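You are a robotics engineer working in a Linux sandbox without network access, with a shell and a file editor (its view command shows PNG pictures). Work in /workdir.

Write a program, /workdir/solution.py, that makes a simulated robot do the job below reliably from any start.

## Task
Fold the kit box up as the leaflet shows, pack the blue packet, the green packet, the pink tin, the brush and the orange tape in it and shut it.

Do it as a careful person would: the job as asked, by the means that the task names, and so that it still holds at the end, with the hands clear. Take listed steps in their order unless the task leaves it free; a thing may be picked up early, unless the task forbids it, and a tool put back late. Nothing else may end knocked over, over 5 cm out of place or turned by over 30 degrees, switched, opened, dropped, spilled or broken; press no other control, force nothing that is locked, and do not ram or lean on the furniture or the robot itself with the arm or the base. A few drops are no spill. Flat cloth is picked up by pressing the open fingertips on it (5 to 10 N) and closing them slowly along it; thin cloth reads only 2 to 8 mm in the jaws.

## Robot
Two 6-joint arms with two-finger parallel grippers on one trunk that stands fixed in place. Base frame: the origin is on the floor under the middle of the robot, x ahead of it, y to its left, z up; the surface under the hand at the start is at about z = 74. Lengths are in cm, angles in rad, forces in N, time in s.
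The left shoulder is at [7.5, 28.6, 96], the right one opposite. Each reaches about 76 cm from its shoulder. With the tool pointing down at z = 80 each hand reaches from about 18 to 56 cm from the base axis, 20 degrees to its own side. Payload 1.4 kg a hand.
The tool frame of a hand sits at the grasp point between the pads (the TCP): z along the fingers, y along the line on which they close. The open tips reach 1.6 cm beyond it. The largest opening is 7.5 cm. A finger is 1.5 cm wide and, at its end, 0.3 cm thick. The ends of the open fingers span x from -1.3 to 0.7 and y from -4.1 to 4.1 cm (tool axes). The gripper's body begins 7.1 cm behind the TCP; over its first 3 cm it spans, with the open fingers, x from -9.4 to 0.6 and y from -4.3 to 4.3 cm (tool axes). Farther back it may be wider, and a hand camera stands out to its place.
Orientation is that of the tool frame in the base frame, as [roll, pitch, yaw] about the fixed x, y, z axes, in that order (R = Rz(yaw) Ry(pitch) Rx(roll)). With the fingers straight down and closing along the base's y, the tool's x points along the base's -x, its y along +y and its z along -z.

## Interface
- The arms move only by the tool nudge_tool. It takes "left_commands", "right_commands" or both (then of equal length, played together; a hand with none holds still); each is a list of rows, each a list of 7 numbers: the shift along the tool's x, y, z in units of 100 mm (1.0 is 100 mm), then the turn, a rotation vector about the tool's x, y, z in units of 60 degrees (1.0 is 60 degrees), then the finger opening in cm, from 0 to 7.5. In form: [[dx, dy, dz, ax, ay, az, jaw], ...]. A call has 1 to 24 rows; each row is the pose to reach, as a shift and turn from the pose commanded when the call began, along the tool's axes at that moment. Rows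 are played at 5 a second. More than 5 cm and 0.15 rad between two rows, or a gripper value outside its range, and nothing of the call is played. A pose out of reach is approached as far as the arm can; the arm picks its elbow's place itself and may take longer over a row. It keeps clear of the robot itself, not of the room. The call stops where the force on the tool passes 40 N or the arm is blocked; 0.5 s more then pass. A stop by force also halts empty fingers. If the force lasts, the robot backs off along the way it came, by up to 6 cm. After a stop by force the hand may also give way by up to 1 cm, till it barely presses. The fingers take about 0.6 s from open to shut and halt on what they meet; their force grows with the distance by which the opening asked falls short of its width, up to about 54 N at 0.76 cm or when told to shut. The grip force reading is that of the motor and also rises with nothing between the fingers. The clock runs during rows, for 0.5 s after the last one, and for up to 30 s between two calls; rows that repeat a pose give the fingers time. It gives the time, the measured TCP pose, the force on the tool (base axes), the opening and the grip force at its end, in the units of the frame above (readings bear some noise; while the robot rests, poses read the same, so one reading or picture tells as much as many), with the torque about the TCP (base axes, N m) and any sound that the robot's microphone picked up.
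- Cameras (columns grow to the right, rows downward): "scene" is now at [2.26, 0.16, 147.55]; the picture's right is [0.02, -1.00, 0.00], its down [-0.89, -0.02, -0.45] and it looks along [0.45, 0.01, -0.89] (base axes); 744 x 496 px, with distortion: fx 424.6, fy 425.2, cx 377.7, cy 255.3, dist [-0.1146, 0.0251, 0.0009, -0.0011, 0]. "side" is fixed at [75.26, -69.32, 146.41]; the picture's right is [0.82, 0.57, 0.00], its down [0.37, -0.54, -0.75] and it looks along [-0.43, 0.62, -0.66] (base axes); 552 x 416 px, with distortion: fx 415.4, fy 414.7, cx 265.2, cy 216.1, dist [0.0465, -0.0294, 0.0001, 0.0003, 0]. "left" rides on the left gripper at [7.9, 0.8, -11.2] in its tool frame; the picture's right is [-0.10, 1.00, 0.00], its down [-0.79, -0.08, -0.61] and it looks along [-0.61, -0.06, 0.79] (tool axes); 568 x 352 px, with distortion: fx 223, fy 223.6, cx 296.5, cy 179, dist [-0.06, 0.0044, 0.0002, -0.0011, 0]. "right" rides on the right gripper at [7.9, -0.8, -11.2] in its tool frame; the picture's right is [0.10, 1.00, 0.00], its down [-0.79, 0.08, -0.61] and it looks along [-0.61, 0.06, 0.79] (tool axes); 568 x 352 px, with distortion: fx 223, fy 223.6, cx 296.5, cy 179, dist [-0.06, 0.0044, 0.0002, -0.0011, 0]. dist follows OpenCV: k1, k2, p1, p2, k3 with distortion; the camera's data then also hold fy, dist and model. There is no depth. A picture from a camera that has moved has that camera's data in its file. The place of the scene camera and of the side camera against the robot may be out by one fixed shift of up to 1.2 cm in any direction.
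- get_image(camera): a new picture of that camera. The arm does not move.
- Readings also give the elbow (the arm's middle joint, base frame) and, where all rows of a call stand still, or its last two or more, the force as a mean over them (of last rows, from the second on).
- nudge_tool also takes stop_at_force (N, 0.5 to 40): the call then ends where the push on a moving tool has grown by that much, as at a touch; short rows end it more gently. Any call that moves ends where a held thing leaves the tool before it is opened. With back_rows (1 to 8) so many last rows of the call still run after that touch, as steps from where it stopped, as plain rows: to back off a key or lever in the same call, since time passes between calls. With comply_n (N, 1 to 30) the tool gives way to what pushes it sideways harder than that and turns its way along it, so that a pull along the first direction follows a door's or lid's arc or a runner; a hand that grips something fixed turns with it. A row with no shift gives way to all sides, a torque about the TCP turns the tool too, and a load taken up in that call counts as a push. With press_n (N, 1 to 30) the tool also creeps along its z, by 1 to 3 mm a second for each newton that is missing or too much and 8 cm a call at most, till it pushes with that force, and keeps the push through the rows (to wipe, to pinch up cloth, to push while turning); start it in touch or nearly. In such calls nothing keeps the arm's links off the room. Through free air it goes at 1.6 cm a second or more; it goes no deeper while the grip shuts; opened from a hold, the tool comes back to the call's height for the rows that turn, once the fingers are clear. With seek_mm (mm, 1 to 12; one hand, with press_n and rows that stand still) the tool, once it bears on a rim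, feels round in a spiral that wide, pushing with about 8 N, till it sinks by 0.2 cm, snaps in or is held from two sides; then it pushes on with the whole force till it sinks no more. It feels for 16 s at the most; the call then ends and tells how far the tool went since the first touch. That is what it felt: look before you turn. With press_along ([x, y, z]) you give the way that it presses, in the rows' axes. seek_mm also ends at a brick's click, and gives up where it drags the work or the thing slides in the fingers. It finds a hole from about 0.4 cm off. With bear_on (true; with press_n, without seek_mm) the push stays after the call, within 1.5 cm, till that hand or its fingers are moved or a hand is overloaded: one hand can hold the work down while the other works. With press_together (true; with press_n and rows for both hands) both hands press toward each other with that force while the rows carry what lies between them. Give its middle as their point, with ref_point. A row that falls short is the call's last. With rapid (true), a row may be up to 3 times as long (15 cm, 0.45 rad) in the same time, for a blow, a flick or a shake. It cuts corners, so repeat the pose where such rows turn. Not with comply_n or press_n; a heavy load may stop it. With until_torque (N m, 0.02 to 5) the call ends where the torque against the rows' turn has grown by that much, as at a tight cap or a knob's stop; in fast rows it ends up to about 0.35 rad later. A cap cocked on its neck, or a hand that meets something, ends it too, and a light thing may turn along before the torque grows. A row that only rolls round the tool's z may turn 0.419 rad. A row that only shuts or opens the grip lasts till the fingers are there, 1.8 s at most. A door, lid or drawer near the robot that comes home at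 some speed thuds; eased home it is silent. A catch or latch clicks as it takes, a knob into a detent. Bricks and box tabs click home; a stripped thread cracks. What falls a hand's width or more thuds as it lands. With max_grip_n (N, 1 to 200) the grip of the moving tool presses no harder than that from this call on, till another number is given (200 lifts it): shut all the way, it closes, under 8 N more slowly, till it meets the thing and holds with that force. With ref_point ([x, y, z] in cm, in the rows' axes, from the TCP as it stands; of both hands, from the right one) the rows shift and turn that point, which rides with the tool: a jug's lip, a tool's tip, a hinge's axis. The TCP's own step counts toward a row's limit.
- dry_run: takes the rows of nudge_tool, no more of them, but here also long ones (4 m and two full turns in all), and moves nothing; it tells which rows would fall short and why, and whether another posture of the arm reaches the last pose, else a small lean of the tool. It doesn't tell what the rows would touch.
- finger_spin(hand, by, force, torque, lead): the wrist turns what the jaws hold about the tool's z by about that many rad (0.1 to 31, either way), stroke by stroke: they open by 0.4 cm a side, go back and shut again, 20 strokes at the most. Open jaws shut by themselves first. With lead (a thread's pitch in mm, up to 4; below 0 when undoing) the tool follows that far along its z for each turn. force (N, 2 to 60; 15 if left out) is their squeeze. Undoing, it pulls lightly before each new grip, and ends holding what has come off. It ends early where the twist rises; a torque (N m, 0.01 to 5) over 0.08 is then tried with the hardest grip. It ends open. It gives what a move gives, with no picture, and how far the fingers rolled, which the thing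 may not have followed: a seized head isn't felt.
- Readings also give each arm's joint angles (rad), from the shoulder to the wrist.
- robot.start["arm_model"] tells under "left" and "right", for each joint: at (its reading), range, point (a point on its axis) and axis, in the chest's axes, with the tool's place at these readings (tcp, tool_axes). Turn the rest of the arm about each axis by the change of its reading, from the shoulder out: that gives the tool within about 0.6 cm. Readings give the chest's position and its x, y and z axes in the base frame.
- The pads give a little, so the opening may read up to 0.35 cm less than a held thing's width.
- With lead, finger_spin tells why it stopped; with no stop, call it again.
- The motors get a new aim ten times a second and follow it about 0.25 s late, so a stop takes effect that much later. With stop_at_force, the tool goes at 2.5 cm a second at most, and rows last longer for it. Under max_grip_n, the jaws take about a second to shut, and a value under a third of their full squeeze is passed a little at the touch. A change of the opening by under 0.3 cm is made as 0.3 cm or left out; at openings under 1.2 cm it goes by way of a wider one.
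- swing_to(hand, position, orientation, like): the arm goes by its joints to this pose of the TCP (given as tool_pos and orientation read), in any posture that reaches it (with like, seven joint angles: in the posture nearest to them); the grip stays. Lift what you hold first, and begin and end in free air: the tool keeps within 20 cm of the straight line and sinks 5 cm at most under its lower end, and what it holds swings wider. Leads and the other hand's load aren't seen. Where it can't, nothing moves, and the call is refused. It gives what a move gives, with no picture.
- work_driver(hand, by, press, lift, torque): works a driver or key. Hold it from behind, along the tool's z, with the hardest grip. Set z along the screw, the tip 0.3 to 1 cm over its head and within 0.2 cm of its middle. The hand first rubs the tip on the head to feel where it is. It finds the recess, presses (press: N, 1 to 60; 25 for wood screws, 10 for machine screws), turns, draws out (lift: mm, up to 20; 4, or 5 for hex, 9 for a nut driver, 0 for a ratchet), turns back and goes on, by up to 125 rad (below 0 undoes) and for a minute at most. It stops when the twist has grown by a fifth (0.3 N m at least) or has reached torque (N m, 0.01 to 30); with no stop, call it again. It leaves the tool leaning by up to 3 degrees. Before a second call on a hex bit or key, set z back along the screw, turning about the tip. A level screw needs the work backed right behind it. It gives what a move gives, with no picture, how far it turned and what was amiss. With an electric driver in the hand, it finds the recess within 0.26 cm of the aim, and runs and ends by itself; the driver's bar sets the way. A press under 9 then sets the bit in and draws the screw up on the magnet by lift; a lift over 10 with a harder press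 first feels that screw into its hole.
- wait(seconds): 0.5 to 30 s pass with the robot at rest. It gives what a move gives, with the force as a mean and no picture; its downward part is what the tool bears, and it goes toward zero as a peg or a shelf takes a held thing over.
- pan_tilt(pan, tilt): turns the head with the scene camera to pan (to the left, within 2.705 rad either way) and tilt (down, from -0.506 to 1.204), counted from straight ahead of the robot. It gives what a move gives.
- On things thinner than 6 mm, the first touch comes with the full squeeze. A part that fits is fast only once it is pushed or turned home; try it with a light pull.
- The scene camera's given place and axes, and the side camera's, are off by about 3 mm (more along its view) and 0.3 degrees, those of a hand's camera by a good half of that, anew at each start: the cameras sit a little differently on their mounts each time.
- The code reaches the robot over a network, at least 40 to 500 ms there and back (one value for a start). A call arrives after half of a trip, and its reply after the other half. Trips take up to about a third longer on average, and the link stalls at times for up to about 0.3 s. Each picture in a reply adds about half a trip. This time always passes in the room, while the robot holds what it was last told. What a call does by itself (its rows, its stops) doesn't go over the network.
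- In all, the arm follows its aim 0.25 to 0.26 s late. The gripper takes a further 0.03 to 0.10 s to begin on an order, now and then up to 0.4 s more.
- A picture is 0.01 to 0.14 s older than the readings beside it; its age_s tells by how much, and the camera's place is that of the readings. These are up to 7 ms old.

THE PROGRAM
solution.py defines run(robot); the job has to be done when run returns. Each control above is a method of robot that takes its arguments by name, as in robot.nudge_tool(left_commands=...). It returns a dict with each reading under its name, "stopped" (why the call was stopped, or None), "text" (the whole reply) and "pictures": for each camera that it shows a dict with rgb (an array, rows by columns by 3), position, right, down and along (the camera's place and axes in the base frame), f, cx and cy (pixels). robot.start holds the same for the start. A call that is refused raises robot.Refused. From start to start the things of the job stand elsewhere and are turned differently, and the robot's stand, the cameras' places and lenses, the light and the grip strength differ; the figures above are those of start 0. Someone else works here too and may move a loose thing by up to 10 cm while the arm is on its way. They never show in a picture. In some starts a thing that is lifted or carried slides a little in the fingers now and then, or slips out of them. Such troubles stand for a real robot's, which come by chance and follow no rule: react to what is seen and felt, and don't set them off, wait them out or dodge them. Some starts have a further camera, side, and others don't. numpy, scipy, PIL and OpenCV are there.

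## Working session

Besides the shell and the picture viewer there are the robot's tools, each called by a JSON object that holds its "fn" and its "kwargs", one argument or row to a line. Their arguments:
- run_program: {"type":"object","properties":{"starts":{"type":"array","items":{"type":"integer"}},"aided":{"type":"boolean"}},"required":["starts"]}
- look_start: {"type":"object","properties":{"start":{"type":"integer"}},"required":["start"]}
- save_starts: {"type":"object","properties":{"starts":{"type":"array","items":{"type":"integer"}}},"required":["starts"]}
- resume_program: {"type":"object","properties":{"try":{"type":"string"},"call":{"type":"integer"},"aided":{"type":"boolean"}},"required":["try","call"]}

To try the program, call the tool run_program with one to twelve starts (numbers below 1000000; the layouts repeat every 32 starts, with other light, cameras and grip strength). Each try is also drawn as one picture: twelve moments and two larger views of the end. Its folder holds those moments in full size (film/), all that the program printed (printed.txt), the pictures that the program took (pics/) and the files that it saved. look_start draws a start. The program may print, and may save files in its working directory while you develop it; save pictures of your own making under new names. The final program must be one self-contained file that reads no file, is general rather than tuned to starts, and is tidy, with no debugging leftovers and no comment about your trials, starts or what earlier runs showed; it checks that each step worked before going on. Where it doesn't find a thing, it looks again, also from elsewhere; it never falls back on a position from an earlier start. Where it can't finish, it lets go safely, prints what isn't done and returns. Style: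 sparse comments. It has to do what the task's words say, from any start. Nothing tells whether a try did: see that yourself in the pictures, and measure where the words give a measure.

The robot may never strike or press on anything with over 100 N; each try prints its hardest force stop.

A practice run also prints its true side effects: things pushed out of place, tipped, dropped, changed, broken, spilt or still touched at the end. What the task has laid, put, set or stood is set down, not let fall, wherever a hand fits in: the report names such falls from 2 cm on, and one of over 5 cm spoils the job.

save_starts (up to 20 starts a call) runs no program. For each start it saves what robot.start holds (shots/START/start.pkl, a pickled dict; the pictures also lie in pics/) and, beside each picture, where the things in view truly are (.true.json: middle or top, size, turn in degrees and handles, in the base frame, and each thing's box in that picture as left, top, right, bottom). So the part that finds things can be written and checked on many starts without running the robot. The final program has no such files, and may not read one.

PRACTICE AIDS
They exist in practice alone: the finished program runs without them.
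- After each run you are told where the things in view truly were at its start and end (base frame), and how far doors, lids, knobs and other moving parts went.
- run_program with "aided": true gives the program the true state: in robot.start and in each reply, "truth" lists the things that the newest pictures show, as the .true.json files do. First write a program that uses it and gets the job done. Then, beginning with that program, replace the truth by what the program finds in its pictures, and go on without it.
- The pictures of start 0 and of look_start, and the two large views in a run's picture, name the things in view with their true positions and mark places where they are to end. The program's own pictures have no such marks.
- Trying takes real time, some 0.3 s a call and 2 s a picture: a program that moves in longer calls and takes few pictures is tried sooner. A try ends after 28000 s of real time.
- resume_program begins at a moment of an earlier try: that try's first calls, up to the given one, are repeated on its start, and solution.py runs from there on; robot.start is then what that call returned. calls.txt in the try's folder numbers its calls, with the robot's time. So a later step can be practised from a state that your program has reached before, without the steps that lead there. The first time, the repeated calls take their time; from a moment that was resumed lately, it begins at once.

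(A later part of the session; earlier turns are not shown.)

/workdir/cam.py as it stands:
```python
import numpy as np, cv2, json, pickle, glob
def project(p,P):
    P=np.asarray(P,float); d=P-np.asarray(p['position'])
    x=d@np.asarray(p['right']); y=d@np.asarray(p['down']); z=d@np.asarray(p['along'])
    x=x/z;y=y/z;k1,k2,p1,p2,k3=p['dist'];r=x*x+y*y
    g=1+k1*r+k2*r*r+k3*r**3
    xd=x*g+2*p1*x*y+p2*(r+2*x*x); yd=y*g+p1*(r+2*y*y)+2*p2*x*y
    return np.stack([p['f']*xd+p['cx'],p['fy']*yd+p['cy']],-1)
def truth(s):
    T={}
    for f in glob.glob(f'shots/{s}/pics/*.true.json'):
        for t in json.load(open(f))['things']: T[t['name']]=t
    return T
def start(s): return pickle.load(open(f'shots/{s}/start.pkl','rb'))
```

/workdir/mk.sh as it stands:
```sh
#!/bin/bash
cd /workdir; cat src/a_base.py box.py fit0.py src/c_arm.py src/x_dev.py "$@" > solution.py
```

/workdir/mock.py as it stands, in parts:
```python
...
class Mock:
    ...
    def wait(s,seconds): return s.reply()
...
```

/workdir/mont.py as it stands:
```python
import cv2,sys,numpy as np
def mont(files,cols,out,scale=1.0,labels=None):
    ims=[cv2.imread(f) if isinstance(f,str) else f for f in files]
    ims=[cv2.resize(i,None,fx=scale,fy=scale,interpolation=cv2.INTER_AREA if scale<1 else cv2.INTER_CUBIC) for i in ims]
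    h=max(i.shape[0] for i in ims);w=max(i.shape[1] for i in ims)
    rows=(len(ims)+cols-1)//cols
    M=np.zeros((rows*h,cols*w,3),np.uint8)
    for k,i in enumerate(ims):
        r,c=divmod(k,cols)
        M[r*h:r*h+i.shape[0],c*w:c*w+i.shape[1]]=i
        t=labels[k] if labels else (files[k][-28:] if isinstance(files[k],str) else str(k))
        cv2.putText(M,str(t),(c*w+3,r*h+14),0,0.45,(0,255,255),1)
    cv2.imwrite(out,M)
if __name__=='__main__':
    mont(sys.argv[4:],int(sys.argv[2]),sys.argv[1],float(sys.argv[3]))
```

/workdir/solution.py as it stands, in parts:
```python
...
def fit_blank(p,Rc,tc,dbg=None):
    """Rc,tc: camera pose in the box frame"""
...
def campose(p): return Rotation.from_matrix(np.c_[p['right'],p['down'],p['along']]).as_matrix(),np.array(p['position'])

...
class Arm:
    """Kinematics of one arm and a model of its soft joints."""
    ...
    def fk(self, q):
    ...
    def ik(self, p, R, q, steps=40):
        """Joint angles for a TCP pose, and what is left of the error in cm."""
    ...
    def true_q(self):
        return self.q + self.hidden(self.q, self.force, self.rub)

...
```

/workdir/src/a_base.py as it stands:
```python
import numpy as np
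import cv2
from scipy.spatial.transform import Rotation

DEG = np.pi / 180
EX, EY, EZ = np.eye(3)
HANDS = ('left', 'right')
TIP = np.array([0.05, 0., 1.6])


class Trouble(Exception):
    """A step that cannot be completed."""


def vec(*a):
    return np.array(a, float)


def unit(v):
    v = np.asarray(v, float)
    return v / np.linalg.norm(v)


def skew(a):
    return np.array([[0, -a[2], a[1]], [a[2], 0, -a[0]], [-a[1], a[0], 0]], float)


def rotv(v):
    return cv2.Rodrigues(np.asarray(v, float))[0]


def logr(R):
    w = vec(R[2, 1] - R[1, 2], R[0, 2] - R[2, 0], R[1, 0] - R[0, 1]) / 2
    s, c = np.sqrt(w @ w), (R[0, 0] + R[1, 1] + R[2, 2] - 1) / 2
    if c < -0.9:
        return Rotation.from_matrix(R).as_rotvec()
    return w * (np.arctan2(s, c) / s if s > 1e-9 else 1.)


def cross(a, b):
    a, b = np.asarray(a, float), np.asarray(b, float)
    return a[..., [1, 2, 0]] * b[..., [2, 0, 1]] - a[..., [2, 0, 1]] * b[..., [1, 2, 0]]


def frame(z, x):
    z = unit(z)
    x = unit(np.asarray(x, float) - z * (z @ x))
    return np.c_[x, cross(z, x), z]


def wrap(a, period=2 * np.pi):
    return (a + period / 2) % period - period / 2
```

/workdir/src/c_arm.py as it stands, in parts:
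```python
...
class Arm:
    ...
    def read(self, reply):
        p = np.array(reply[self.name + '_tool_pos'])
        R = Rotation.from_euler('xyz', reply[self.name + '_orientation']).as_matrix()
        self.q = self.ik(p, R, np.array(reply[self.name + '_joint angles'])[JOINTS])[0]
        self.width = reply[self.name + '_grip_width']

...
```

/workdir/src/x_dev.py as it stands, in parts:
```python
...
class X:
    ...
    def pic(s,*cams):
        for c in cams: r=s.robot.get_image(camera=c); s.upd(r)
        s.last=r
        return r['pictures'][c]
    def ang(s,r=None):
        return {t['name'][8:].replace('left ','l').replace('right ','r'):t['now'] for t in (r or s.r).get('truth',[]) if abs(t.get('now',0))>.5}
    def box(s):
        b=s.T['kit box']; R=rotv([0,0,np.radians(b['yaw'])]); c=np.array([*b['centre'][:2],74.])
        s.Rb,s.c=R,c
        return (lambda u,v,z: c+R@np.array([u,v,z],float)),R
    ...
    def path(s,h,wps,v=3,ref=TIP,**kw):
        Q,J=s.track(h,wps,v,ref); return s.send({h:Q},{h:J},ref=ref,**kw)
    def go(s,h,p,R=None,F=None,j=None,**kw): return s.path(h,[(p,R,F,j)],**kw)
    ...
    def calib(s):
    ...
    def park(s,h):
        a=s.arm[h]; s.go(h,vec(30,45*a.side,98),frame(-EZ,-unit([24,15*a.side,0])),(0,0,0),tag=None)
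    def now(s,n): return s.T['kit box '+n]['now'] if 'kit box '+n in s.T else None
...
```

{"fn": "run_program", "kwargs": {
  "starts": [12],
  "aided": true
}}

```text
start 12: the program ran to its end; ended at 229 s after 133 calls; force stops 0; side effects: wj kit is still touched; picture: runs/016_start12/film.png
truly, at the start (base frame, cm): kit box middle [40.5, -7.0, 74.1], turned 1.0 degrees; blue packet middle [65.3, -30.3, 74.9], turned -83.0 degrees; kit box inside top [40.5, -6.9, 74.3], turned 1.0 degrees; green packet middle [30.5, -34.2, 74.9], turned -124.0 degrees; pink tin middle [51.6, -34.0, 74.8], turned 94.0 degrees; brush middle [43.1, 39.7, 74.9], turned -75.0 degrees; orange tape middle [44.0, 49.0, 74.9], turned 101.0 degrees; kit box lid flap middle [39.8, 26.7, 74.1], turned to 0.0 degrees (shut 90.0, open 0.0); clamp bar middle [55.0, -74.0, 74.5], turned 0.0 degrees; kit box left lid wing middle [28.3, 16.0, 74.1], turned to 0.0 degrees (shut 90.0, open 0.0); kit box inner wall middle [40.8, -24.5, 74.1], turned to -0.0 degrees (shut 90.0, open 0.0); kit box lid middle [40.0, 15.9, 74.1], turned to 0.0 degrees (shut 90.0, open 0.0); kit box wall top middle [40.7, -21.6, 74.1], turned to -0.0 degrees (shut 90.0, open 0.0); kit box left front ear middle [28.0, -19.0, 74.1], turned to -0.0 degrees (shut 90.0, open 0.0); kit box front wall middle [40.7, -18.7, 74.1], turned to -0.0 degrees (shut 90.0, open 0.0); kit box right lid wing middle [51.7, 16.5, 74.1], turned to 0.0 degrees (shut 90.0, open 0.0)
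truly, at the end (base frame, cm): kit box middle [40.4, -6.4, 74.1], turned 0.0 degrees; blue packet middle [65.3, -30.3, 74.9], turned -83.0 degrees; kit box inside top [40.4, -6.2, 74.3], turned 0.0 degrees; green packet middle [30.5, -34.2, 74.9], turned -124.0 degrees; pink tin middle [51.6, -34.0, 74.8], turned 94.0 degrees; brush middle [43.1, 39.7, 74.9], turned -75.0 degrees; orange tape middle [44.0, 49.0, 74.9], turned 101.0 degrees; kit box right front ear middle [53.2, -18.1, 74.2], turned to 0.1 degrees (shut 90.0, open 0.0); kit box back wall middle [40.4, 5.3, 74.1], turned to 0.0 degrees (shut 90.0, open 0.0); kit box right side middle [53.2, -6.3, 74.2], turned to 0.1 degrees (shut 90.0, open 0.0); kit box right back ear middle [53.1, 5.4, 74.2], turned to 0.1 degrees (shut 90.0, open 0.0); kit box wall top middle [40.5, -21.0, 74.2], turned to 0.0 degrees (shut 90.0, open 0.0); kit box inner wall middle [40.5, -23.8, 74.2], turned to -0.0 degrees (shut 90.0, open 0.0); kit box front wall middle [40.5, -18.1, 74.2], turned to 0.0 degrees (shut 90.0, open 0.0); kit box left side middle [27.7, -6.4, 74.2], turned to 0.1 degrees (shut 90.0, open 0.0); kit box left back ear middle [27.7, 5.2, 74.2], turned to 0.1 degrees (shut 90.0, open 0.0)
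truly, parts that move: kit box lid flap turns from 90 (shut) to 0 (open) degrees: 0 at the start, 0 to 0 on the way, 0 at the end; kit box left lid wing turns from 90 (shut) to 0 (open) degrees: 0 at the start, 0 to 0 on the way, -0 at the end; kit box inner wall turns from 90 (shut) to 0 (open) degrees: -0 at the start, -0 to -0 on the way, -0 at the end; kit box lid turns from 90 (shut) to 0 (open) degrees: 0 at the start, -0.2 to 0 on the way, -0 at the end; kit box wall top turns from 90 (shut) to 0 (open) degrees: -0 at the start, -0 to -0 on the way, 0 at the end; kit box left front ear turns from 90 (shut) to 0 (open) degrees: -0 at the start, -0 to -0 on the way, -0 at the end; kit box front wall turns from 90 (shut) to 0 (open) degrees: -0 at the start, -0 to 0.1 on the way, 0 at the end; kit box right lid wing turns from 90 (shut) to 0 (open) degrees: 0 at the start, 0 to 0 on the way, 0 at the end
01] F [-3.5  0.4 -2.3] w 3.96 {}
  drag r [ -1.56 -10.93   0.2 ] e [-3.56  0.07 -0.1 ] F [  6.4  -2.3 -14.8] w 4.01 {}
lean-20 r [  1.8  -11.03   0.18] e [-0.2  -0.03 -0.12] F [ 0.3  0.2 -5.2] w 3.98 {}
  drag r [  3.75 -11.27   0.18] e [-3.25 -0.27 -0.12] F [ 4.   0.3 -3.9] w 3.94 {}
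  drag r [  0.7  -10.41   0.17] e [ 3.7   0.59 -0.13] F [-3.5  0.4 -5.7] w 4.01 {}
  drag r [  0.99 -10.55   0.19] e [-1.01  0.45 -0.11] F [ 1.3 -0.8 -5.2] w 3.96 {}
table l [-0.05  8.08  0.69] e [-0.05 -1.92  0.39] F [-0.3  4.2 -8.1] w 0.0 {}
table l [-0.23  7.62  0.77] e [-0.23  3.62  0.47] F [ -0.5  -7.9 -18.3] w 0.0 {}
table l [-0.25  7.67  0.72] e [-0.25  0.67  0.42] F [ -0.2  -2.1 -12.7] w 0.0 {}
land r [12.75 -7.91  0.41] e [-0.25 -0.07 -0.23] F [-0.5 -0.4 -8.8] w 7.27 {}
pinch r [12.75 -7.96  0.37] e [-0.25 -0.31 -0.27] F [-0.2  0.  -9.4] w 6.77 {}
5.4
roll15 r [12.64 -7.55  0.16] e [-0.36  0.07 -0.49] F [ 0.  -0.4 -9.7] w 4.7 {}
roll30 r [11.8  -7.41 -1.14] e [-1.2   0.15 -1.77] F [-0.3 -0.6 -7. ] w 0.09 {}
roll45 r [11.58 -7.67 -1.81] e [-1.42 -0.18 -2.35] F [-0.7  0.4 -4.3] w 0.07 {}
open r [11.95 -9.5   0.59] e [-1.05 -2.01  0.05] F [ 1.6  1.9 -5.7] w 7.45 {}
off r [13.25 -7.96 11.59] e [ 0.25 -0.12 -0.04] F [-0.9 -0.   0.8] w 7.51 {}
a r [ 12.58 -10.63   3.14] e [-0.42 -0.13 -0.36] F [ 0.6  0.3 -0. ] w 0.0 {}
back r [ 12.37 -14.16   2.64] e [-0.63 -0.16 -0.36] F [ 1.1  0.7 -0.8] w 0.0 {}
v-9.3 r [13.11 -9.27  3.34] e [ 0.11  0.03 -0.16] F [-1.  -0.6  0.9] w 0.0 {}
back r [ 12.53 -14.11   2.75] e [-0.47 -0.11 -0.25] F [ 1.1  0.6 -0.8] w 0.0 {}
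v-8 r [13.54 -7.96  3.73] e [0.54 0.04 0.23] F [-0.8 -0.2 -0. ] w 0.0 {}
back r [ 12.48 -14.05   2.68] e [-0.52 -0.05 -0.32] F [ 0.7  0.3 -0.3] w 0.0 {}
v-7 r [13.21 -6.94  3.29] e [0.21 0.06 0.09] F [-0.6 -0.4  0.5] w 0.0 {}
back r [ 12.45 -14.19   2.59] e [-0.55 -0.19 -0.41] F [ 1.1  0.8 -1. ] w 0.0 {}
v-6 r [13.22 -6.05  2.8 ] e [ 0.22 -0.05 -0.  ] F [ 0.   0.3 -0.8] w 0.0 {}
back r [ 12.59 -14.25   2.69] e [-0.41 -0.25 -0.31] F [ 0.9  0.8 -0.7] w 0.0 {}
v-5.5 r [13.15 -5.52  2.06] e [ 0.15 -0.02 -0.04] F [-0.5 -0.2  0.3] w 0.0 {}
back r [ 12.44 -14.23   2.73] e [-0.56 -0.23 -0.27] F [ 1.   0.8 -0.6] w 0.0 {}
v-5 r [13.07 -5.04  1.47] e [ 0.07 -0.04 -0.03] F [-0.2 -0.   0. ] w 0.0 {}
back r [ 12.59 -14.15   2.61] e [-0.41 -0.15 -0.39] F [ 0.6  0.4 -0.1] w 0.0 {}
v-5 r [13.09 -5.    0.88] e [ 0.09  0.   -0.02] F [-0.2 -0.1  0. ] w 0.0 {}
back r [ 12.35 -13.99   2.56] e [-0.65  0.01 -0.44] F [ 0.3 -0.1  0.7] w 0.0 {}
{}
{}
```

```bash
cd /workdir; head -n 16 runs/016_start12/printed.txt; ls runs/016_start12/film; cd runs/016_start12/film; python3 ../../../mont.py ../../../v/a.png 2 1 0[3-6]*.png
```

```text
every row is in reach
cal left 4 [ 1.41 -1.9   1.58 -2.71  2.36 -0.13] [-0.08 -0.14 -0.02] 0.07
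cal right 4 [-0.45 -0.13 -0.23 -0.07 -0.31  1.91] [0.12 0.04 0.01] 0.04
 l [-0.16  6.79  0.8 ] e [-0.16 -0.21  0.5 ] F [  0.    0.4 -15.9] w 0.0 {}
lean0 r [  1.71 -11.09   0.13] e [-0.29 -0.09 -0.17] F [-0.   0.2 -5.3] w 0.0 {}
  drag r [  1.87 -11.28   0.11] e [-5.13 -0.28 -0.19] F [ 5.  -1.1 -8.1] w 0.0 {}
  drag r [ -0.71 -10.56   0.17] e [ 2.29  0.44 -0.13] F [-3.   0.5 -3.7] w 0.0 {}
  drag r [ -0.53 -10.72   0.13] e [-2.53  0.28 -0.17] F [ 2.8 -1.6 -9.1] w 0.0 {}
lean20 r [  1.79 -11.01   0.23] e [-0.21 -0.01 -0.07] F [ 0.2 -0.1 -6.7] w 3.98 {}
  drag r [  1.98 -11.22   0.12] e [-5.02 -0.22 -0.18] F [  7.6  -2.2 -15.8] w 4.03 {}
  drag r [ -1.74 -10.69   0.29] e [ 1.26  0.31 -0.01] F [-3.5  0.4 -2.3] w 3.96 {}
  drag r [ -1.56 -10.93   0.2 ] e [-3.56  0.07 -0.1 ] F [  6.4  -2.3 -14.8] w 4.01 {}
lean-20 r [  1.8  -11.03   0.18] e [-0.2  -0.03 -0.12] F [ 0.3  0.2 -5.2] w 3.98 {}
  drag r [  3.75 -11.27   0.18] e [-3.25 -0.27 -0.12] F [ 4.   0.3 -3.9] w 3.94 {}
  drag r [  0.7  -10.41   0.17] e [ 3.7   0.59 -0.13] F [-3.5  0.4 -5.7] w 4.01 {}
  drag r [  0.99 -10.55   0.19] e [-1.01  0.45 -0.11] F [ 1.3 -0.8 -5.2] w 3.96 {}
00_0s.png
01_20s.png
02_31s.png
03_52s.png
04_67s.png
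05_81s.png
06_100s.png
07_114s.png
08_139s.png
09_168s.png
10_197s.png
11_229s.png
```

View /workdir/v/a.png

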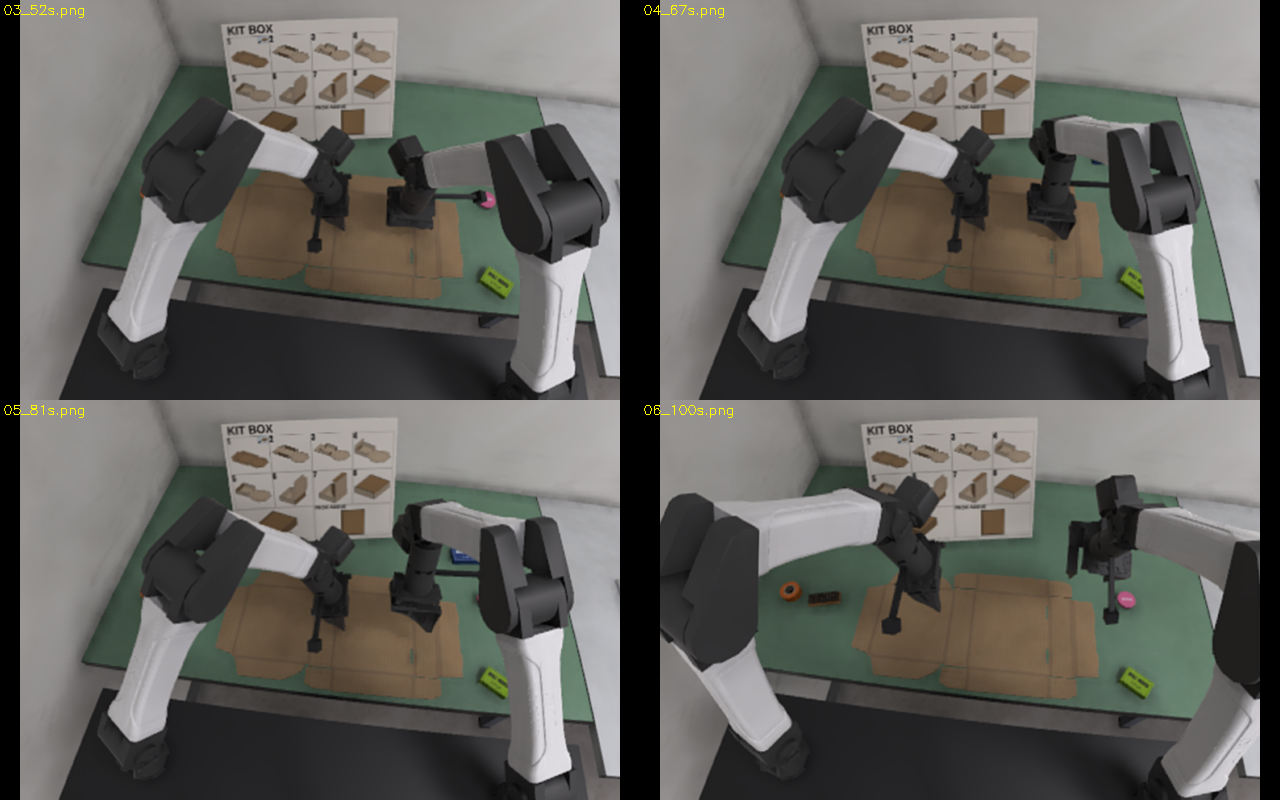

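```bash
cd /workdir; cat > e11.py <<'EOF'
def run(robot):
    x=X(robot); x.calib(); x.park('left')
    B,Rb=x.box(); D=lambda *a:Rb@vec(*a)
    d=1.0; L=5.9; U=-12.3
    def st(r):
        w=d*np.cos(r*DEG)+np.sqrt(L*L-(d*np.sin(r*DEG))**2); R=Rb@rotv(EX*r*DEG)@frame(vec(.0,0,-1),-EX)
        return B(U,8.8-d,.25)+R@vec(0,w/2-3.5,0),R,D(0,0,-10)
    ref=TIP+vec(0,-3.5,0); p,R,F=st(-3.5); p=p+R@vec(0,.3,0)
    x.go('right',p+8*EZ,R,j=7.5,tag=None,ref=ref); x.path('right',[(p+.7*EZ,R),(p,),(None,None,F)],v=.5,tag='land',ref=ref); x.pic('right')
    x.arm['right'].jaw=0
    x.go('right',*st(-3.5),j=0,tag='pinch',max_grip_n=6,hold=3,ref=ref); print(x.r['right_finger_force']); x.pic('right')
    for r in (0,4,8,12,16,22,30,40):
        x.path('right',[st(r)],v=.8,tag=f'roll{r}',ref=ref,hold=0); x.pic('right'); print(x.r['right_wrist_torque'],x.now('left back ear'))
        if x.r['right_grip_width']<4: break
    x.arm['right'].jaw=7.5; x.go('right',None,None,(0,0,-3),tag='open',hold=2,j=7.5,max_grip_n=200,ref=ref)
    x.go('right',p+D(0,-3,4),None,(0,0,0),tag='off',ref=ref); x.pic('right'); print(x.now('left back ear'))
EOF
./mk.sh e11.py; python3 mock.py 12 2>&1 | grep -i "short\|error\|calls\|line" | head
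```

```text
calls 11
```

{"fn": "run_program", "kwargs": {
  "starts": [12],
  "aided": true
}}

```text
start 12: the program ran to its end; ended at 49 s after 55 calls; force stops 0; side effects: none; picture: runs/017_start12/film.png
truly, at the start (base frame, cm): kit box middle [40.5, -7.0, 74.1], turned 1.0 degrees; blue packet middle [65.3, -30.3, 74.9], turned -83.0 degrees; kit box inside top [40.5, -6.9, 74.3], turned 1.0 degrees; green packet middle [30.5, -34.2, 74.9], turned -124.0 degrees; pink tin middle [51.6, -34.0, 74.8], turned 94.0 degrees; brush middle [43.1, 39.7, 74.9], turned -75.0 degrees; orange tape middle [44.0, 49.0, 74.9], turned 101.0 degrees; kit box lid flap middle [39.8, 26.7, 74.1], turned to 0.0 degrees (shut 90.0, open 0.0); clamp bar middle [55.0, -74.0, 74.5], turned 0.0 degrees; kit box left lid wing middle [28.3, 16.0, 74.1], turned to 0.0 degrees (shut 90.0, open 0.0); kit box inner wall middle [40.8, -24.5, 74.1], turned to -0.0 degrees (shut 90.0, open 0.0); kit box lid middle [40.0, 15.9, 74.1], turned to 0.0 degrees (shut 90.0, open 0.0); kit box wall top middle [40.7, -21.6, 74.1], turned to -0.0 degrees (shut 90.0, open 0.0); kit box left front ear middle [28.0, -19.0, 74.1], turned to -0.0 degrees (shut 90.0, open 0.0); kit box front wall middle [40.7, -18.7, 74.1], turned to -0.0 degrees (shut 90.0, open 0.0); kit box right lid wing middle [51.7, 16.5, 74.1], turned to 0.0 degrees (shut 90.0, open 0.0)
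truly, at the end (base frame, cm): kit box middle [40.8, -7.6, 74.2], turned 3.0 degrees; blue packet middle [65.3, -30.3, 74.9], turned -83.0 degrees; kit box inside top [40.8, -7.4, 74.3], turned 3.0 degrees; green packet middle [30.5, -34.2, 74.9], turned -124.0 degrees; pink tin middle [51.6, -34.0, 74.8], turned 94.0 degrees; brush middle [43.1, 39.7, 74.9], turned -75.0 degrees; orange tape middle [44.0, 49.0, 74.9], turned 101.0 degrees; kit box left back ear middle [27.6, 3.4, 75.0], turned to 16.4 degrees (shut 90.0, open 0.0); kit box left side middle [28.1, -8.2, 74.1], turned to -0.0 degrees (shut 90.0, open 0.0); kit box back wall middle [40.3, 4.1, 74.2], turned to -0.0 degrees (shut 90.0, open 0.0); kit box left lid wing middle [28.1, 15.1, 74.2], turned to 0.0 degrees (shut 90.0, open 0.0); kit box left front ear middle [28.6, -19.9, 74.2], turned to 0.0 degrees (shut 90.0, open 0.0); kit box lid middle [39.8, 15.3, 74.1], turned to 0.0 degrees (shut 90.0, open 0.0); kit box front wall middle [41.3, -19.3, 74.2], turned to -0.0 degrees (shut 90.0, open 0.0); kit box wall top middle [41.4, -22.2, 74.2], turned to -0.0 degrees (shut 90.0, open 0.0); kit box right back ear middle [53.0, 4.6, 74.2], turned to 0.0 degrees (shut 90.0, open 0.0)
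truly, parts that move: kit box lid flap turns from 90 (shut) to 0 (open) degrees: 0 at the start, 0 to 0 on the way, -0 at the end; kit box left lid wing turns from 90 (shut) to 0 (open) degrees: 0 at the start, 0 to 0 on the way, 0 at the end; kit box inner wall turns from 90 (shut) to 0 (open) degrees: -0 at the start, -0 to -0 on the way, -0 at the end; kit box lid turns from 90 (shut) to 0 (open) degrees: 0 at the start, 0 to 0 on the way, 0 at the end; kit box wall top turns from 90 (shut) to 0 (open) degrees: -0 at the start, -0 to -0 on the way, -0 at the end; kit box left front ear turns from 90 (shut) to 0 (open) degrees: -0 at the start, -0 to -0 on the way, 0 at the end; kit box front wall turns from 90 (shut) to 0 (open) degrees: -0 at the start, -0 to -0 on the way, -0 at the end; kit box right lid wing turns from 90 (shut) to 0 (open) degrees: 0 at the start, 0 to 0 on the way, 0 at the end
every row is in reach
cal left 4 [ 1.43 -1.89  1.65 -2.83  2.39 -0.11] [-0.1  -0.14 -0.06] 0.06
cal right 4 [-0.46 -0.15 -0.18 -0.11 -0.32  1.88] [ 0.11  0.04 -0.  ] 0.03
land r [-12.6    8.15   0.67] e [-0.3   0.1   0.43] F [  0.6  -0.1 -11. ] w 7.45 {}
pinch r [-12.45   8.55   0.41] e [-0.14  0.81  0.15] F [ 0.7 -0.8 -9.8] w 5.98 {}
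3.8
roll0 r [-12.4    8.51   0.4 ] e [-0.1   0.76  0.15] F [ 0.6 -0.7 -9.7] w 5.98 {'lback ear': 3.7}
[-0.38, 0.02, -0.03] 3.7
roll4 r [-12.31   8.64   0.36] e [-0.01  0.89  0.12] F [ 0.6 -0.9 -8.9] w 5.38 {'lback ear': 7.4}
[-0.36, 0.02, 0.06] 7.4
roll8 r [-12.29   8.63   0.33] e [0.01 0.88 0.09] F [ 0.5 -1.  -9.4] w 5.38 {'lback ear': 10.8}
[-0.34, -0.02, -0.05] 10.9
roll12 r [-12.28   8.64   0.3 ] e [0.02 0.9  0.06] F [ 0.6 -1.4 -8.1] w 5.38 {'lback ear': 15.0}
[-0.3, 0.0, -0.06] 15.1
roll16 r [-12.26   8.62   0.3 ] e [0.04 0.89 0.07] F [ 0.5 -1.4 -8.9] w 5.38 {'lback ear': 18.7}
[-0.29, 0.0, -0.07] 18.7
roll22 r [-12.25   8.63   0.24] e [0.05 0.91 0.03] F [ 0.5 -1.8 -8.4] w 5.38 {'lback ear': 24.7}
[-0.23, 0.03, -0.04] 24.9
roll30 r [-12.26   8.5    0.19] e [0.04 0.81 0.01] F [ 0.5 -2.9 -6.6] w 5.38 {'lback ear': 32.6}
[-0.14, 0.01, -0.11] 32.7
roll40 r [-12.23   8.15   0.13] e [0.07 0.49 0.  ] F [ 0.3 -3.  -6.6] w 5.38 {'lback ear': 41.7}
[-0.07, 0.11, -0.1] 41.7
open r [-12.2    8.59   0.69] e [0.1  0.93 0.56] F [ 0.3 -2.  -3.4] w 7.43 {'lback ear': 16.4}
off r [-12.36   4.92   4.34] e [-0.05 -0.12  0.1 ] F [ 0.1  0.7 -0.5] w 7.47 {'lback ear': 16.4}
16.4
```

```bash
cd /workdir; ls runs/017_start12/pics | grep right.png | tr '\n' ' '; python3 - <<'EOF'
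import glob,cv2,numpy as np
f=sorted(glob.glob('runs/017_start12/pics/*_right.png'))[5:]
ims=[cv2.resize(cv2.imread(a)[100:240,215:385],None,fx=3,fy=3,interpolation=cv2.INTER_CUBIC) for a in [f[i] for i in (0,1,3,5,7,9)]]
ims=[np.clip(255*(i/255.)**.7,0,255).astype(np.uint8) for i in ims]
cv2.imwrite('v/a.png',np.vstack([np.hstack(ims[:3]),np.hstack(ims[3:])]))
EOF
```

```text
000_right.png 004_right.png 009_right.png 014_right.png 018_right.png 027_right.png 030_right.png 033_right.png 037_right.png 040_right.png 043_right.png 046_right.png 050_right.png 053_right.png 056_right.png 062_right.png 
```

View /workdir/v/a.png

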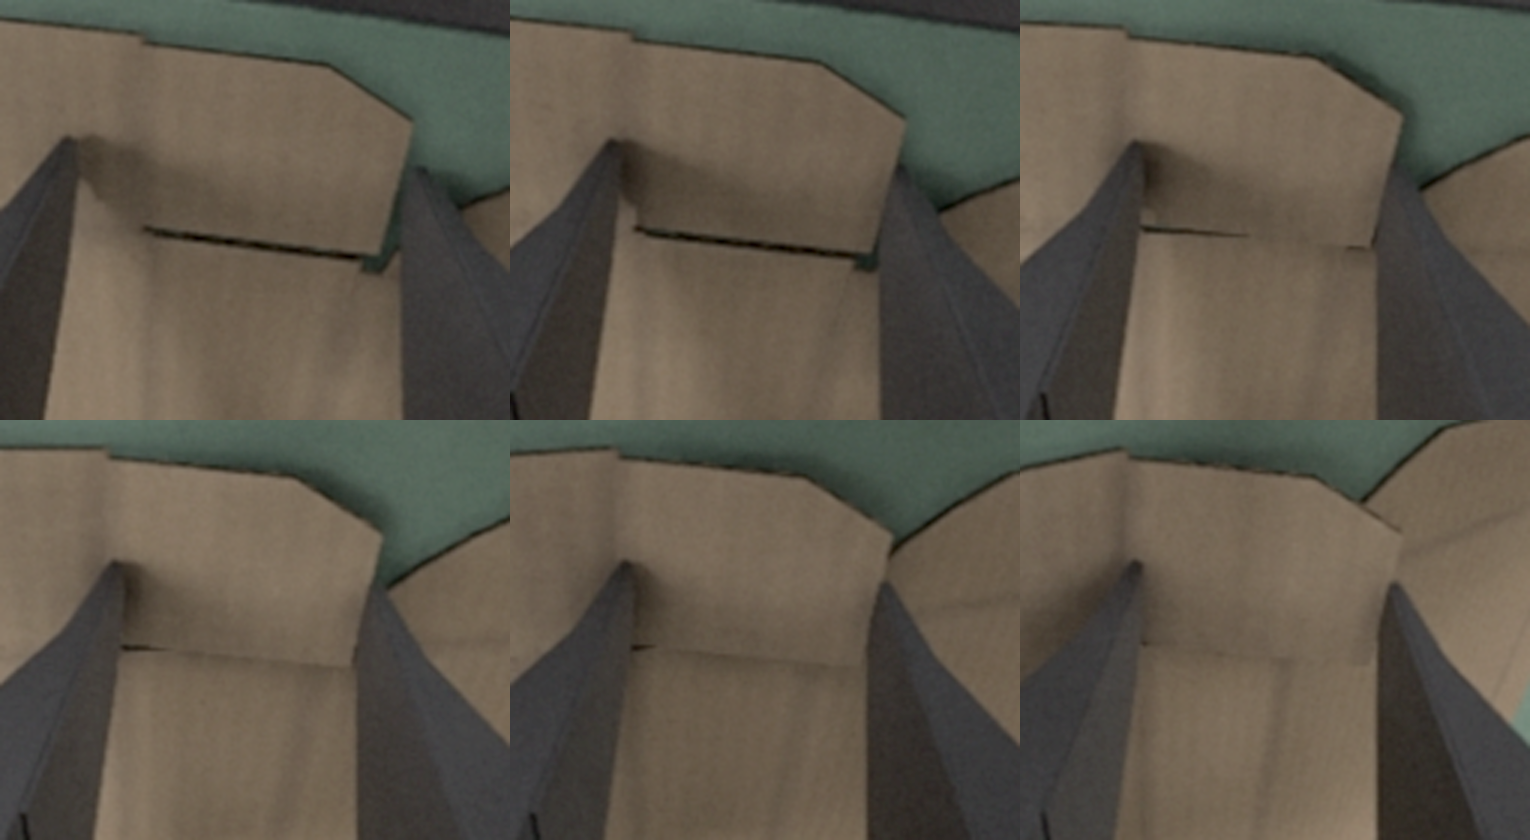

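```bash
cd /workdir; cat > e12.py <<'EOF'
def run(robot):
    x=X(robot); x.calib(); x.park('left')
    B,Rb=x.box(); D=lambda *a:Rb@vec(*a)
    U=-12.3
    def st(r):
        R=Rb@rotv(EX*r*DEG)@frame(vec(.0,0,-1),-EX)
        return B(U,8.8,.15),R,D(0,0,-5)
    ref=TIP+vec(0,-2.9,0); p,R,F=st(-2.5)
    x.go('right',p+8*EZ,R,j=7.2,tag=None,ref=ref); x.path('right',[(p+.7*EZ,R),(p,),(None,None,F)],v=.5,tag='land',ref=ref)
    x.arm['right'].jaw=0
    x.go('right',*st(-2.5),j=0,tag='pinch',max_grip_n=15,hold=3,ref=ref)
    x.path('right',[st(r) for r in (0,15,30,45)],v=1,tag=f'roll',ref=ref,hold=0)
    x.arm['right'].jaw=7.5; x.go('right',None,None,(0,0,-3),tag='open',hold=2,j=7.5,max_grip_n=200,ref=ref)
    x.go('right',p+D(0,-3,4),None,(0,0,0),tag=None,ref=ref); x.pic('right'); B,Rb=x.box()
    RR=frame(D(.3,.45,-.85),D(-1,0,0))
    x.go('right',B(-7,-3,8),RR,j=0,tag=None); x.path('right',[(B(-7,-3,1),),(B(-7,-3,.5),),(None,None,(0,0,-10))],v=1,tag=None)
    x.go('left',B(U,16.5,9),frame(D(.15,-.5,-1),D(-1,0,0)),j=0,tag=None)
    x.path('left',[(B(U,16.5,.9),),(B(U,13.7,.9),),(B(U,12,2.5),),(B(U,10.5,3.5),)],v=.7,tag='a')
    x.go('left',B(U,14,3),v=1,tag=None,hold=3); print(x.ang())
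    for v,z in ((9.3,3.5),(8,3.5),(7,3.2),(6,2.8),(5.5,2.1),(5,1.5),(5,1),(5,.6)):
        x.path('left',[(B(U,9.5,3.5),),(B(U,v,z),)],v=1,tag=f'v{v}')
        x.path('left',[(B(U,9.5,4),),(B(U,14,3),)],v=1.5,tag=None,hold=2); print(x.ang())
    print(x.ang(robot.wait(seconds=10)))
    x.pic('left')
    print(x.ang(robot.wait(seconds=30)))
EOF
./mk.sh e12.py; python3 mock.py 12 2>&1 | grep -i "short\|error\|calls\|line" | head
```

```text
calls 35
```

{"fn": "run_program", "kwargs": {
  "starts": [12],
  "aided": true
}}

```text
start 12: the program crashed; ended at 53 s after 38 calls; force stops 0; side effects: wj kit is still touched; picture: runs/018_start12/film.png
truly, at the start (base frame, cm): kit box middle [40.5, -7.0, 74.1], turned 1.0 degrees; blue packet middle [65.3, -30.3, 74.9], turned -83.0 degrees; kit box inside top [40.5, -6.9, 74.3], turned 1.0 degrees; green packet middle [30.5, -34.2, 74.9], turned -124.0 degrees; pink tin middle [51.6, -34.0, 74.8], turned 94.0 degrees; brush middle [43.1, 39.7, 74.9], turned -75.0 degrees; orange tape middle [44.0, 49.0, 74.9], turned 101.0 degrees; kit box lid flap middle [39.8, 26.7, 74.1], turned to 0.0 degrees (shut 90.0, open 0.0); clamp bar middle [55.0, -74.0, 74.5], turned 0.0 degrees; kit box left lid wing middle [28.3, 16.0, 74.1], turned to 0.0 degrees (shut 90.0, open 0.0); kit box inner wall middle [40.8, -24.5, 74.1], turned to -0.0 degrees (shut 90.0, open 0.0); kit box lid middle [40.0, 15.9, 74.1], turned to 0.0 degrees (shut 90.0, open 0.0); kit box wall top middle [40.7, -21.6, 74.1], turned to -0.0 degrees (shut 90.0, open 0.0); kit box left front ear middle [28.0, -19.0, 74.1], turned to -0.0 degrees (shut 90.0, open 0.0); kit box front wall middle [40.7, -18.7, 74.1], turned to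 -0.0 degrees (shut 90.0, open 0.0); kit box right lid wing middle [51.7, 16.5, 74.1], turned to 0.0 degrees (shut 90.0, open 0.0)
truly, at the end (base frame, cm): kit box middle [40.6, -7.7, 74.1], turned 3.0 degrees; blue packet middle [65.3, -30.3, 74.9], turned -83.0 degrees; kit box inside top [40.6, -7.6, 74.3], turned 3.0 degrees; green packet middle [30.5, -34.2, 74.9], turned -124.0 degrees; pink tin middle [51.6, -34.0, 74.8], turned 94.0 degrees; brush middle [43.1, 39.7, 74.9], turned -75.0 degrees; orange tape middle [44.0, 49.0, 74.9], turned 101.0 degrees; kit box left side middle [27.9, -8.3, 74.1], turned to 0.0 degrees (shut 90.0, open 0.0); kit box left front ear middle [28.4, -20.0, 74.1], turned to 0.0 degrees (shut 90.0, open 0.0); kit box front wall middle [41.1, -19.5, 74.1], turned to 0.0 degrees (shut 90.0, open 0.0); kit box left back ear middle [27.4, 3.4, 74.1], turned to 0.0 degrees (shut 90.0, open 0.0); kit box left lid wing middle [27.9, 15.0, 74.2], turned to 0.0 degrees (shut 90.0, open 0.0); kit box wall top middle [41.2, -22.3, 74.2], turned to -0.0 degrees (shut 90.0, open 0.0); kit box inner wall middle [41.4, -25.2, 74.2], turned to -0.0 degrees (shut 90.0, open 0.0); kit box back wall middle [40.1, 4.0, 74.1], turned to 0.0 degrees (shut 90.0, open 0.0); kit box lid middle [39.6, 15.2, 74.2], turned to -0.0 degrees (shut 90.0, open 0.0)
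truly, parts that move: kit box lid flap turns from 90 (shut) to 0 (open) degrees: 0 at the start, 0 to 0 on the way, -0 at the end; kit box left lid wing turns from 90 (shut) to 0 (open) degrees: 0 at the start, 0 to 0 on the way, 0 at the end; kit box inner wall turns from 90 (shut) to 0 (open) degrees: -0 at the start, -0 to -0 on the way, -0 at the end; kit box lid turns from 90 (shut) to 0 (open) degrees: 0 at the start, 0 to 0 on the way, -0 at the end; kit box wall top turns from 90 (shut) to 0 (open) degrees: -0 at the start, -0 to -0 on the way, -0 at the end; kit box left front ear turns from 90 (shut) to 0 (open) degrees: -0 at the start, -0 to -0 on the way, 0 at the end; kit box front wall turns from 90 (shut) to 0 (open) degrees: -0 at the start, -0 to -0 on the way, 0 at the end; kit box right lid wing turns from 90 (shut) to 0 (open) degrees: 0 at the start, 0 to 0 on the way, -0 at the end
every row is in reach
cal left 4 [ 1.42 -1.89  1.59 -2.74  2.38 -0.11] [-0.09 -0.13 -0.03] 0.07
cal right 4 [-0.44 -0.13 -0.21 -0.1  -0.28  1.91] [ 0.11  0.03 -0.01] 0.03
land r [-12.54   8.8    0.49] e [-0.24 -0.    0.34] F [ 0.4  0.  -5.3] w 7.18 {}
pinch r [-12.43   9.54   0.42] e [-0.13  0.75  0.27] F [ 0.6 -0.8 -4.8] w 4.93 {'lback ear': 1.2}
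roll r [-12.72   7.46  -1.29] e [-0.42 -1.34 -1.44] F [-0.3  0.2 -0.7] w 0.0 {}
open r [-12.62   9.99   1.14] e [-0.32  1.19  0.99] F [ 0.8  0.  -8.7] w 7.43 {}
  DRY left hand would fall short: row 11, 12, 13, 14, 15, 16, 17 (row 11: the arm would meet the robot's body; short by 0.6 cm and 0.0 rad; another posture of the arm reaches the last pose)
Traceback (most recent call last):
  File "solution.py", line 360, in run
    x.path('left',[(B(U,16.5,.9),),(B(U,13.7,.9),),(B(U,12,2.5),),(B(U,10.5,3.5),)],v=.7,tag='a')
    ~~~~~~^^^^^^^^^^^^^^^^^^^^^^^^^^^^^^^^^^^^^^^^^^^^^^^^^^^^^^^^^^^^^^^^^^^^^^^^^^^^^^^^^^^^^^^
  File "solution.py", line 313, in path
    Q,J=s.track(h,wps,v,ref); return s.send({h:Q},{h:J},ref=ref,**kw)
                                     ~~~~~~^^^^^^^^^^^^^^^^^^^^^^^^^^
  File "solution.py", line 286, in send
    if 'short' in t and 'no row' not in t: print('  DRY',t); raise Trouble(t)
                                                             ^^^^^^^^^^^^^^^^
<run_path>.Trouble: left hand would fall short: row 11, 12, 13, 14, 15, 16, 17 (row 11: the arm would meet the robot's body; short by 0.6 cm and 0.0 rad; another posture of the arm reaches the last pose)
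```

```bash
cd /workdir; python3 - <<'EOF'
s=open('e12.py').read()
a=s.index("    def st(r):"); b=s.index("    x.arm['right'].jaw=7.5")
s=s[:a]+'''    d=1.0; L=5.9
    def st(r):
        R=Rb@rotv(EX*r*DEG)@frame(vec(.1,0,-1),-EX)
        return B(U,8.8-d,.25),R,D(0,0,-11)
    ref=TIP+vec(0,-3.4,0); p,R,F=st(-2.5)
    x.go('right',p+8*EZ,R,j=7.5,tag=None,ref=ref); x.path('right',[(p+.7*EZ,R),(p,),(None,None,F)],v=.5,tag='land',ref=ref)
    x.go('right',*st(-2.5),j=6.4,tag='pinch',hold=3,ref=ref); print(x.r['right_finger_force'])
    x.path('right',[(*st(r),j) for r,j in ((0,6.4),(15,6.1),(30,5.8),(42,5.5))],v=1,tag=f'roll',ref=ref,hold=0); print(x.r['right_finger_force'])
'''+s[b:]
open('e12.py','w').write(s)
EOF
./mk.sh e12.py; python3 mock.py 11 2>&1 | grep -i "short\|error\|calls\|line" | head
```

```text
calls 35
```

{"fn": "run_program", "kwargs": {
  "starts": [11],
  "aided": true
}}

```text
start 11: the program ran to its end; ended at 134 s after 78 calls; force stops 0; side effects: wj kit is still touched; picture: runs/019_start11/film.png
truly, at the start (base frame, cm): kit box middle [49.5, -1.9, 74.1], turned 13.0 degrees; blue packet middle [43.0, -38.9, 74.9], turned -87.0 degrees; kit box inside top [49.4, -1.8, 74.3], turned 13.0 degrees; green packet middle [61.7, -36.9, 74.9], turned 159.0 degrees; pink tin middle [64.7, -28.5, 74.8], turned -102.0 degrees; brush middle [54.5, 52.0, 74.9], turned 142.0 degrees; orange tape middle [69.8, 36.7, 74.9], turned -47.0 degrees; kit box lid flap middle [41.7, 30.9, 74.1], turned to 0.0 degrees (shut 90.0, open 0.0); kit box left lid wing middle [32.7, 18.0, 74.1], turned to 0.0 degrees (shut 90.0, open 0.0); kit box lid middle [44.2, 20.4, 74.1], turned to 0.0 degrees (shut 90.0, open 0.0); kit box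 right lid wing middle [55.5, 23.4, 74.1], turned to 0.0 degrees (shut 90.0, open 0.0); kit box left front ear middle [39.8, -16.3, 74.1], turned to -0.0 degrees (shut 90.0, open 0.0)
truly, at the end (base frame, cm): kit box middle [49.6, -2.0, 74.1], turned 13.0 degrees; blue packet middle [43.0, -38.9, 74.9], turned -87.0 degrees; kit box inside top [49.6, -1.9, 74.3], turned 13.0 degrees; green packet middle [61.7, -36.9, 74.9], turned 159.0 degrees; pink tin middle [64.7, -28.5, 74.8], turned -102.0 degrees; brush middle [54.5, 52.0, 74.9], turned 142.0 degrees; orange tape middle [69.8, 36.7, 74.9], turned -47.0 degrees; kit box left back ear middle [34.5, 6.4, 74.2], turned to 1.0 degrees (shut 90.0, open 0.0); kit box left side middle [37.2, -5.0, 74.2], turned to 0.1 degrees (shut 90.0, open 0.0); kit box left lid wing middle [32.8, 17.9, 74.2], turned to 0.1 degrees (shut 90.0, open 0.0); kit box left front ear middle [40.0, -16.4, 74.2], turned to 0.0 degrees (shut 90.0, open 0.0); kit box front wall middle [52.3, -13.4, 74.2], turned to 0.0 degrees (shut 90.0, open 0.0); kit box wall top middle [53.0, -16.2, 74.2], turned to -0.0 degrees (shut 90.0, open 0.0); kit box back wall middle [46.9, 9.4, 74.1], turned to 0.0 degrees (shut 90.0, open 0.0); kit box lid middle [44.3, 20.3, 74.2], turned to -0.0 degrees (shut 90.0, open 0.0); kit box inner wall middle [53.7, -19.0, 74.2], turned to -0.0 degrees (shut 90.0, open 0.0)
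truly, parts that move: kit box lid flap turns from 90 (shut) to 0 (open) degrees: 0 at the start, 0 to 0 on the way, 0 at the end; kit box left lid wing turns from 90 (shut) to 0 (open) degrees: 0 at the start, 0 to 0.1 on the way, 0.1 at the end; kit box lid turns from 90 (shut) to 0 (open) degrees: 0 at the start, -0.1 to 0 on the way, -0 at the end; kit box right lid wing turns from 90 (shut) to 0 (open) degrees: 0 at the start, 0 to 0 on the way, 0 at the end; kit box left front ear turns from 90 (shut) to 0 (open) degrees: -0 at the start, -0 to -0 on the way, 0 at the end; kit box left side turns from 90 (shut) to 0 (open) degrees: 0 at the start, -0.1 to 0.1 on the way, 0.1 at the end; kit box back wall turns from 90 (shut) to 0 (open) degrees: -0 at the start, -0 to 0.1 on the way, 0 at the end; kit box left back ear turns from 90 (shut) to 0 (open) degrees: 0 at the start, 0 to 1.1 on the way, 1 at the end
every row is in reach
cal left 4 [-1.08  0.83 -1.37  1.43 -1.13  1.34] [ 0.02  0.13 -0.05] 0.07
cal right 4 [-0.28 -1.8   1.37 -1.51 -0.91  1.84] [ 0.23  0.07 -0.06] 0.05
land r [-12.59   7.97   0.97] e [-0.29  0.17  0.72] F [  0.6  -0.3 -11.8] w 7.46 {}
pinch r [-12.52   8.14   0.99] e [-0.22  0.34  0.74] F [  0.6  -0.6 -12.7] w 6.52 {}
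8.1
roll r [-12.45   8.08   0.49] e [-0.15  0.28  0.24] F [ -0.   -1.  -10.5] w 5.59 {'lback ear': 1.1}
0.0
open r [-12.48   8.66   1.07] e [-0.18  0.86  0.82] F [ 0.6 -0.6 -6. ] w 7.45 {'lback ear': 1.1}
a l [-12.57  10.87   3.16] e [-0.27  0.37 -0.34] F [ 0.1 -0.3  0.3] w 0.0 {'lback ear': 1.1}
{'lback ear': 1.1}
v9.3 l [-12.68   9.53   3.25] e [-0.38  0.23 -0.25] F [0.3 0.4 1.4] w 0.0 {'lback ear': 1.1}
{'lback ear': 1.1}
v8 l [-12.65   8.38   3.39] e [-0.35  0.38 -0.11] F [ 0.5 -1.2 -1. ] w 0.0 {'lback ear': 1.1}
{'lback ear': 1.1}
v7 l [-12.63   7.46   2.92] e [-0.33  0.46 -0.28] F [ 0.2 -0.5  0. ] w 0.0 {'lback ear': 1.1}
{'lback ear': 1.1}
v6 l [-12.51   6.47   2.39] e [-0.21  0.47 -0.41] F [ 0.1 -0.8 -0.3] w 0.0 {'lback ear': 1.1}
{'lback ear': 1.1}
v5.5 l [-12.21   5.38   1.96] e [ 0.09 -0.12 -0.14] F [-0.3  1.2  1.9] w 0.0 {'lback ear': 1.1}
{'lback ear': 1.1}
v5 l [-12.17   5.15   1.3 ] e [ 0.13  0.15 -0.2 ] F [-0.4  0.1  0.3] w 0.0 {'lback ear': 1.1}
{'lback ear': 1.1}
v5 l [-12.2    4.91   0.9 ] e [ 0.1  -0.09 -0.1 ] F [-0.3  1.   1.5] w 0.0 {'lback ear': 1.1}
{'lback ear': 1.1}
v5 l [-12.36   4.91   0.47] e [-0.06 -0.09 -0.13] F [-0.2  1.5  2.5] w 0.0 {'lback ear': 1.1}
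{'lback ear': 1.1}
{'lback ear': 1.1}
{'lback ear': 1.0}
```

```bash
cd /workdir; cat > an4.py <<'EOF'
import sys,runpy,json,glob,numpy as np,cv2
from cam import start,truth
G=runpy.run_path('solution.py'); globals().update({k:v for k,v in G.items() if not k.startswith('__')})
np.set_printoptions(precision=2,suppress=True,linewidth=170)
def load(f):
    p=json.load(open(f[:-4]+'.json')); p['rgb']=cv2.imread(f)[...,::-1].copy(); return p
s=start(12); a=Arm('right',s); b=truth(12)['kit box']; Rb=rotv([0,0,b['yaw']*DEG]); c=vec(*b['centre'][:2],74)
p0,R0=a.fk(a.q)[:2]; Rc,tc=campose(s['pictures']['right']); Rm,tm=R0.T@Rc,R0.T@(tc-p0)
a.offset=vec(-0.46,-0.15,-0.18,-0.11,-0.32,1.88)*DEG
dbg=[]
for f in sorted(glob.glob('runs/017_start12/pics/*_right.png'))[1:8]:
    p=load(f); Rc,tc=campose(p); Rr=Rc@Rm.T; pr=tc-Rr@tm; q=a.ik(pr,Rr,a.q)[0]; a.q=q
    pt,Rt=a.fk(a.true_q())[:2]
    R,t,n,m,sd,rms=fit_blank(p,Rb.T@Rt@Rm,Rb.T@(pt+Rt@tm-c),dbg)
    Rv=R@Rm.T; pv=t-Rv@tm
    print(f[-13:],n,m,sd[:3],sd[3:]/20/DEG,'est',Rb.T@(pt+Rt@TIP-c),(Rb.T@Rt)[2,:2]/DEG,'seen',pv+Rv@TIP,Rv[2,:2]/DEG)
cv2.imwrite('v/a.png',np.hstack(dbg[4:6]))
EOF
python3 an4.py
```

```text
004_right.png 348 392 [0.17 0.1  0.1 ] [0.14 0.26 0.13] est [-0.27 -6.6  15.96] [-12.03   0.79] seen [-0.4  -6.62 15.98] [-12.14   0.83]
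009_right.png 216 277 [0.16 0.15 0.12] [0.2  0.35 0.17] est [-2.1  -3.69 12.16] [-7.28 16.24] seen [-2.12 -3.71 12.21] [-7.34 16.08]
014_right.png 228 309 [0.21 0.1  0.18] [0.28 0.33 0.18] est [ 9.86 -5.34 13.94] [-21.44 -25.16] seen [ 9.77 -5.28 13.92] [-21.69 -25.17]
018_right.png 253 473 [0.16 0.08 0.11] [0.15 0.32 0.11] est [-4.85 -9.16  9.93] [0.17 0.42] seen [-4.89 -9.23 10.01] [0.06 0.03]
027_right.png 256 458 [0.03 0.06 0.07] [0.07 0.16 0.08] est [-12.64  11.65   0.24] [ 0.21 -3.57] seen [-12.5   11.27   0.3 ] [-0.21 -4.12]
030_right.png 254 447 [0.02 0.07 0.07] [0.07 0.15 0.09] est [-12.31  11.94   0.19] [ 0.14 -1.75] seen [-12.43  11.67   0.16] [-0.18 -2.27]
033_right.png 256 437 [0.03 0.08 0.07] [0.08 0.16 0.09] est [-12.34  11.94   0.34] [0.13 1.59] seen [-12.43  11.71   0.34] [-0.27  1.  ]
```

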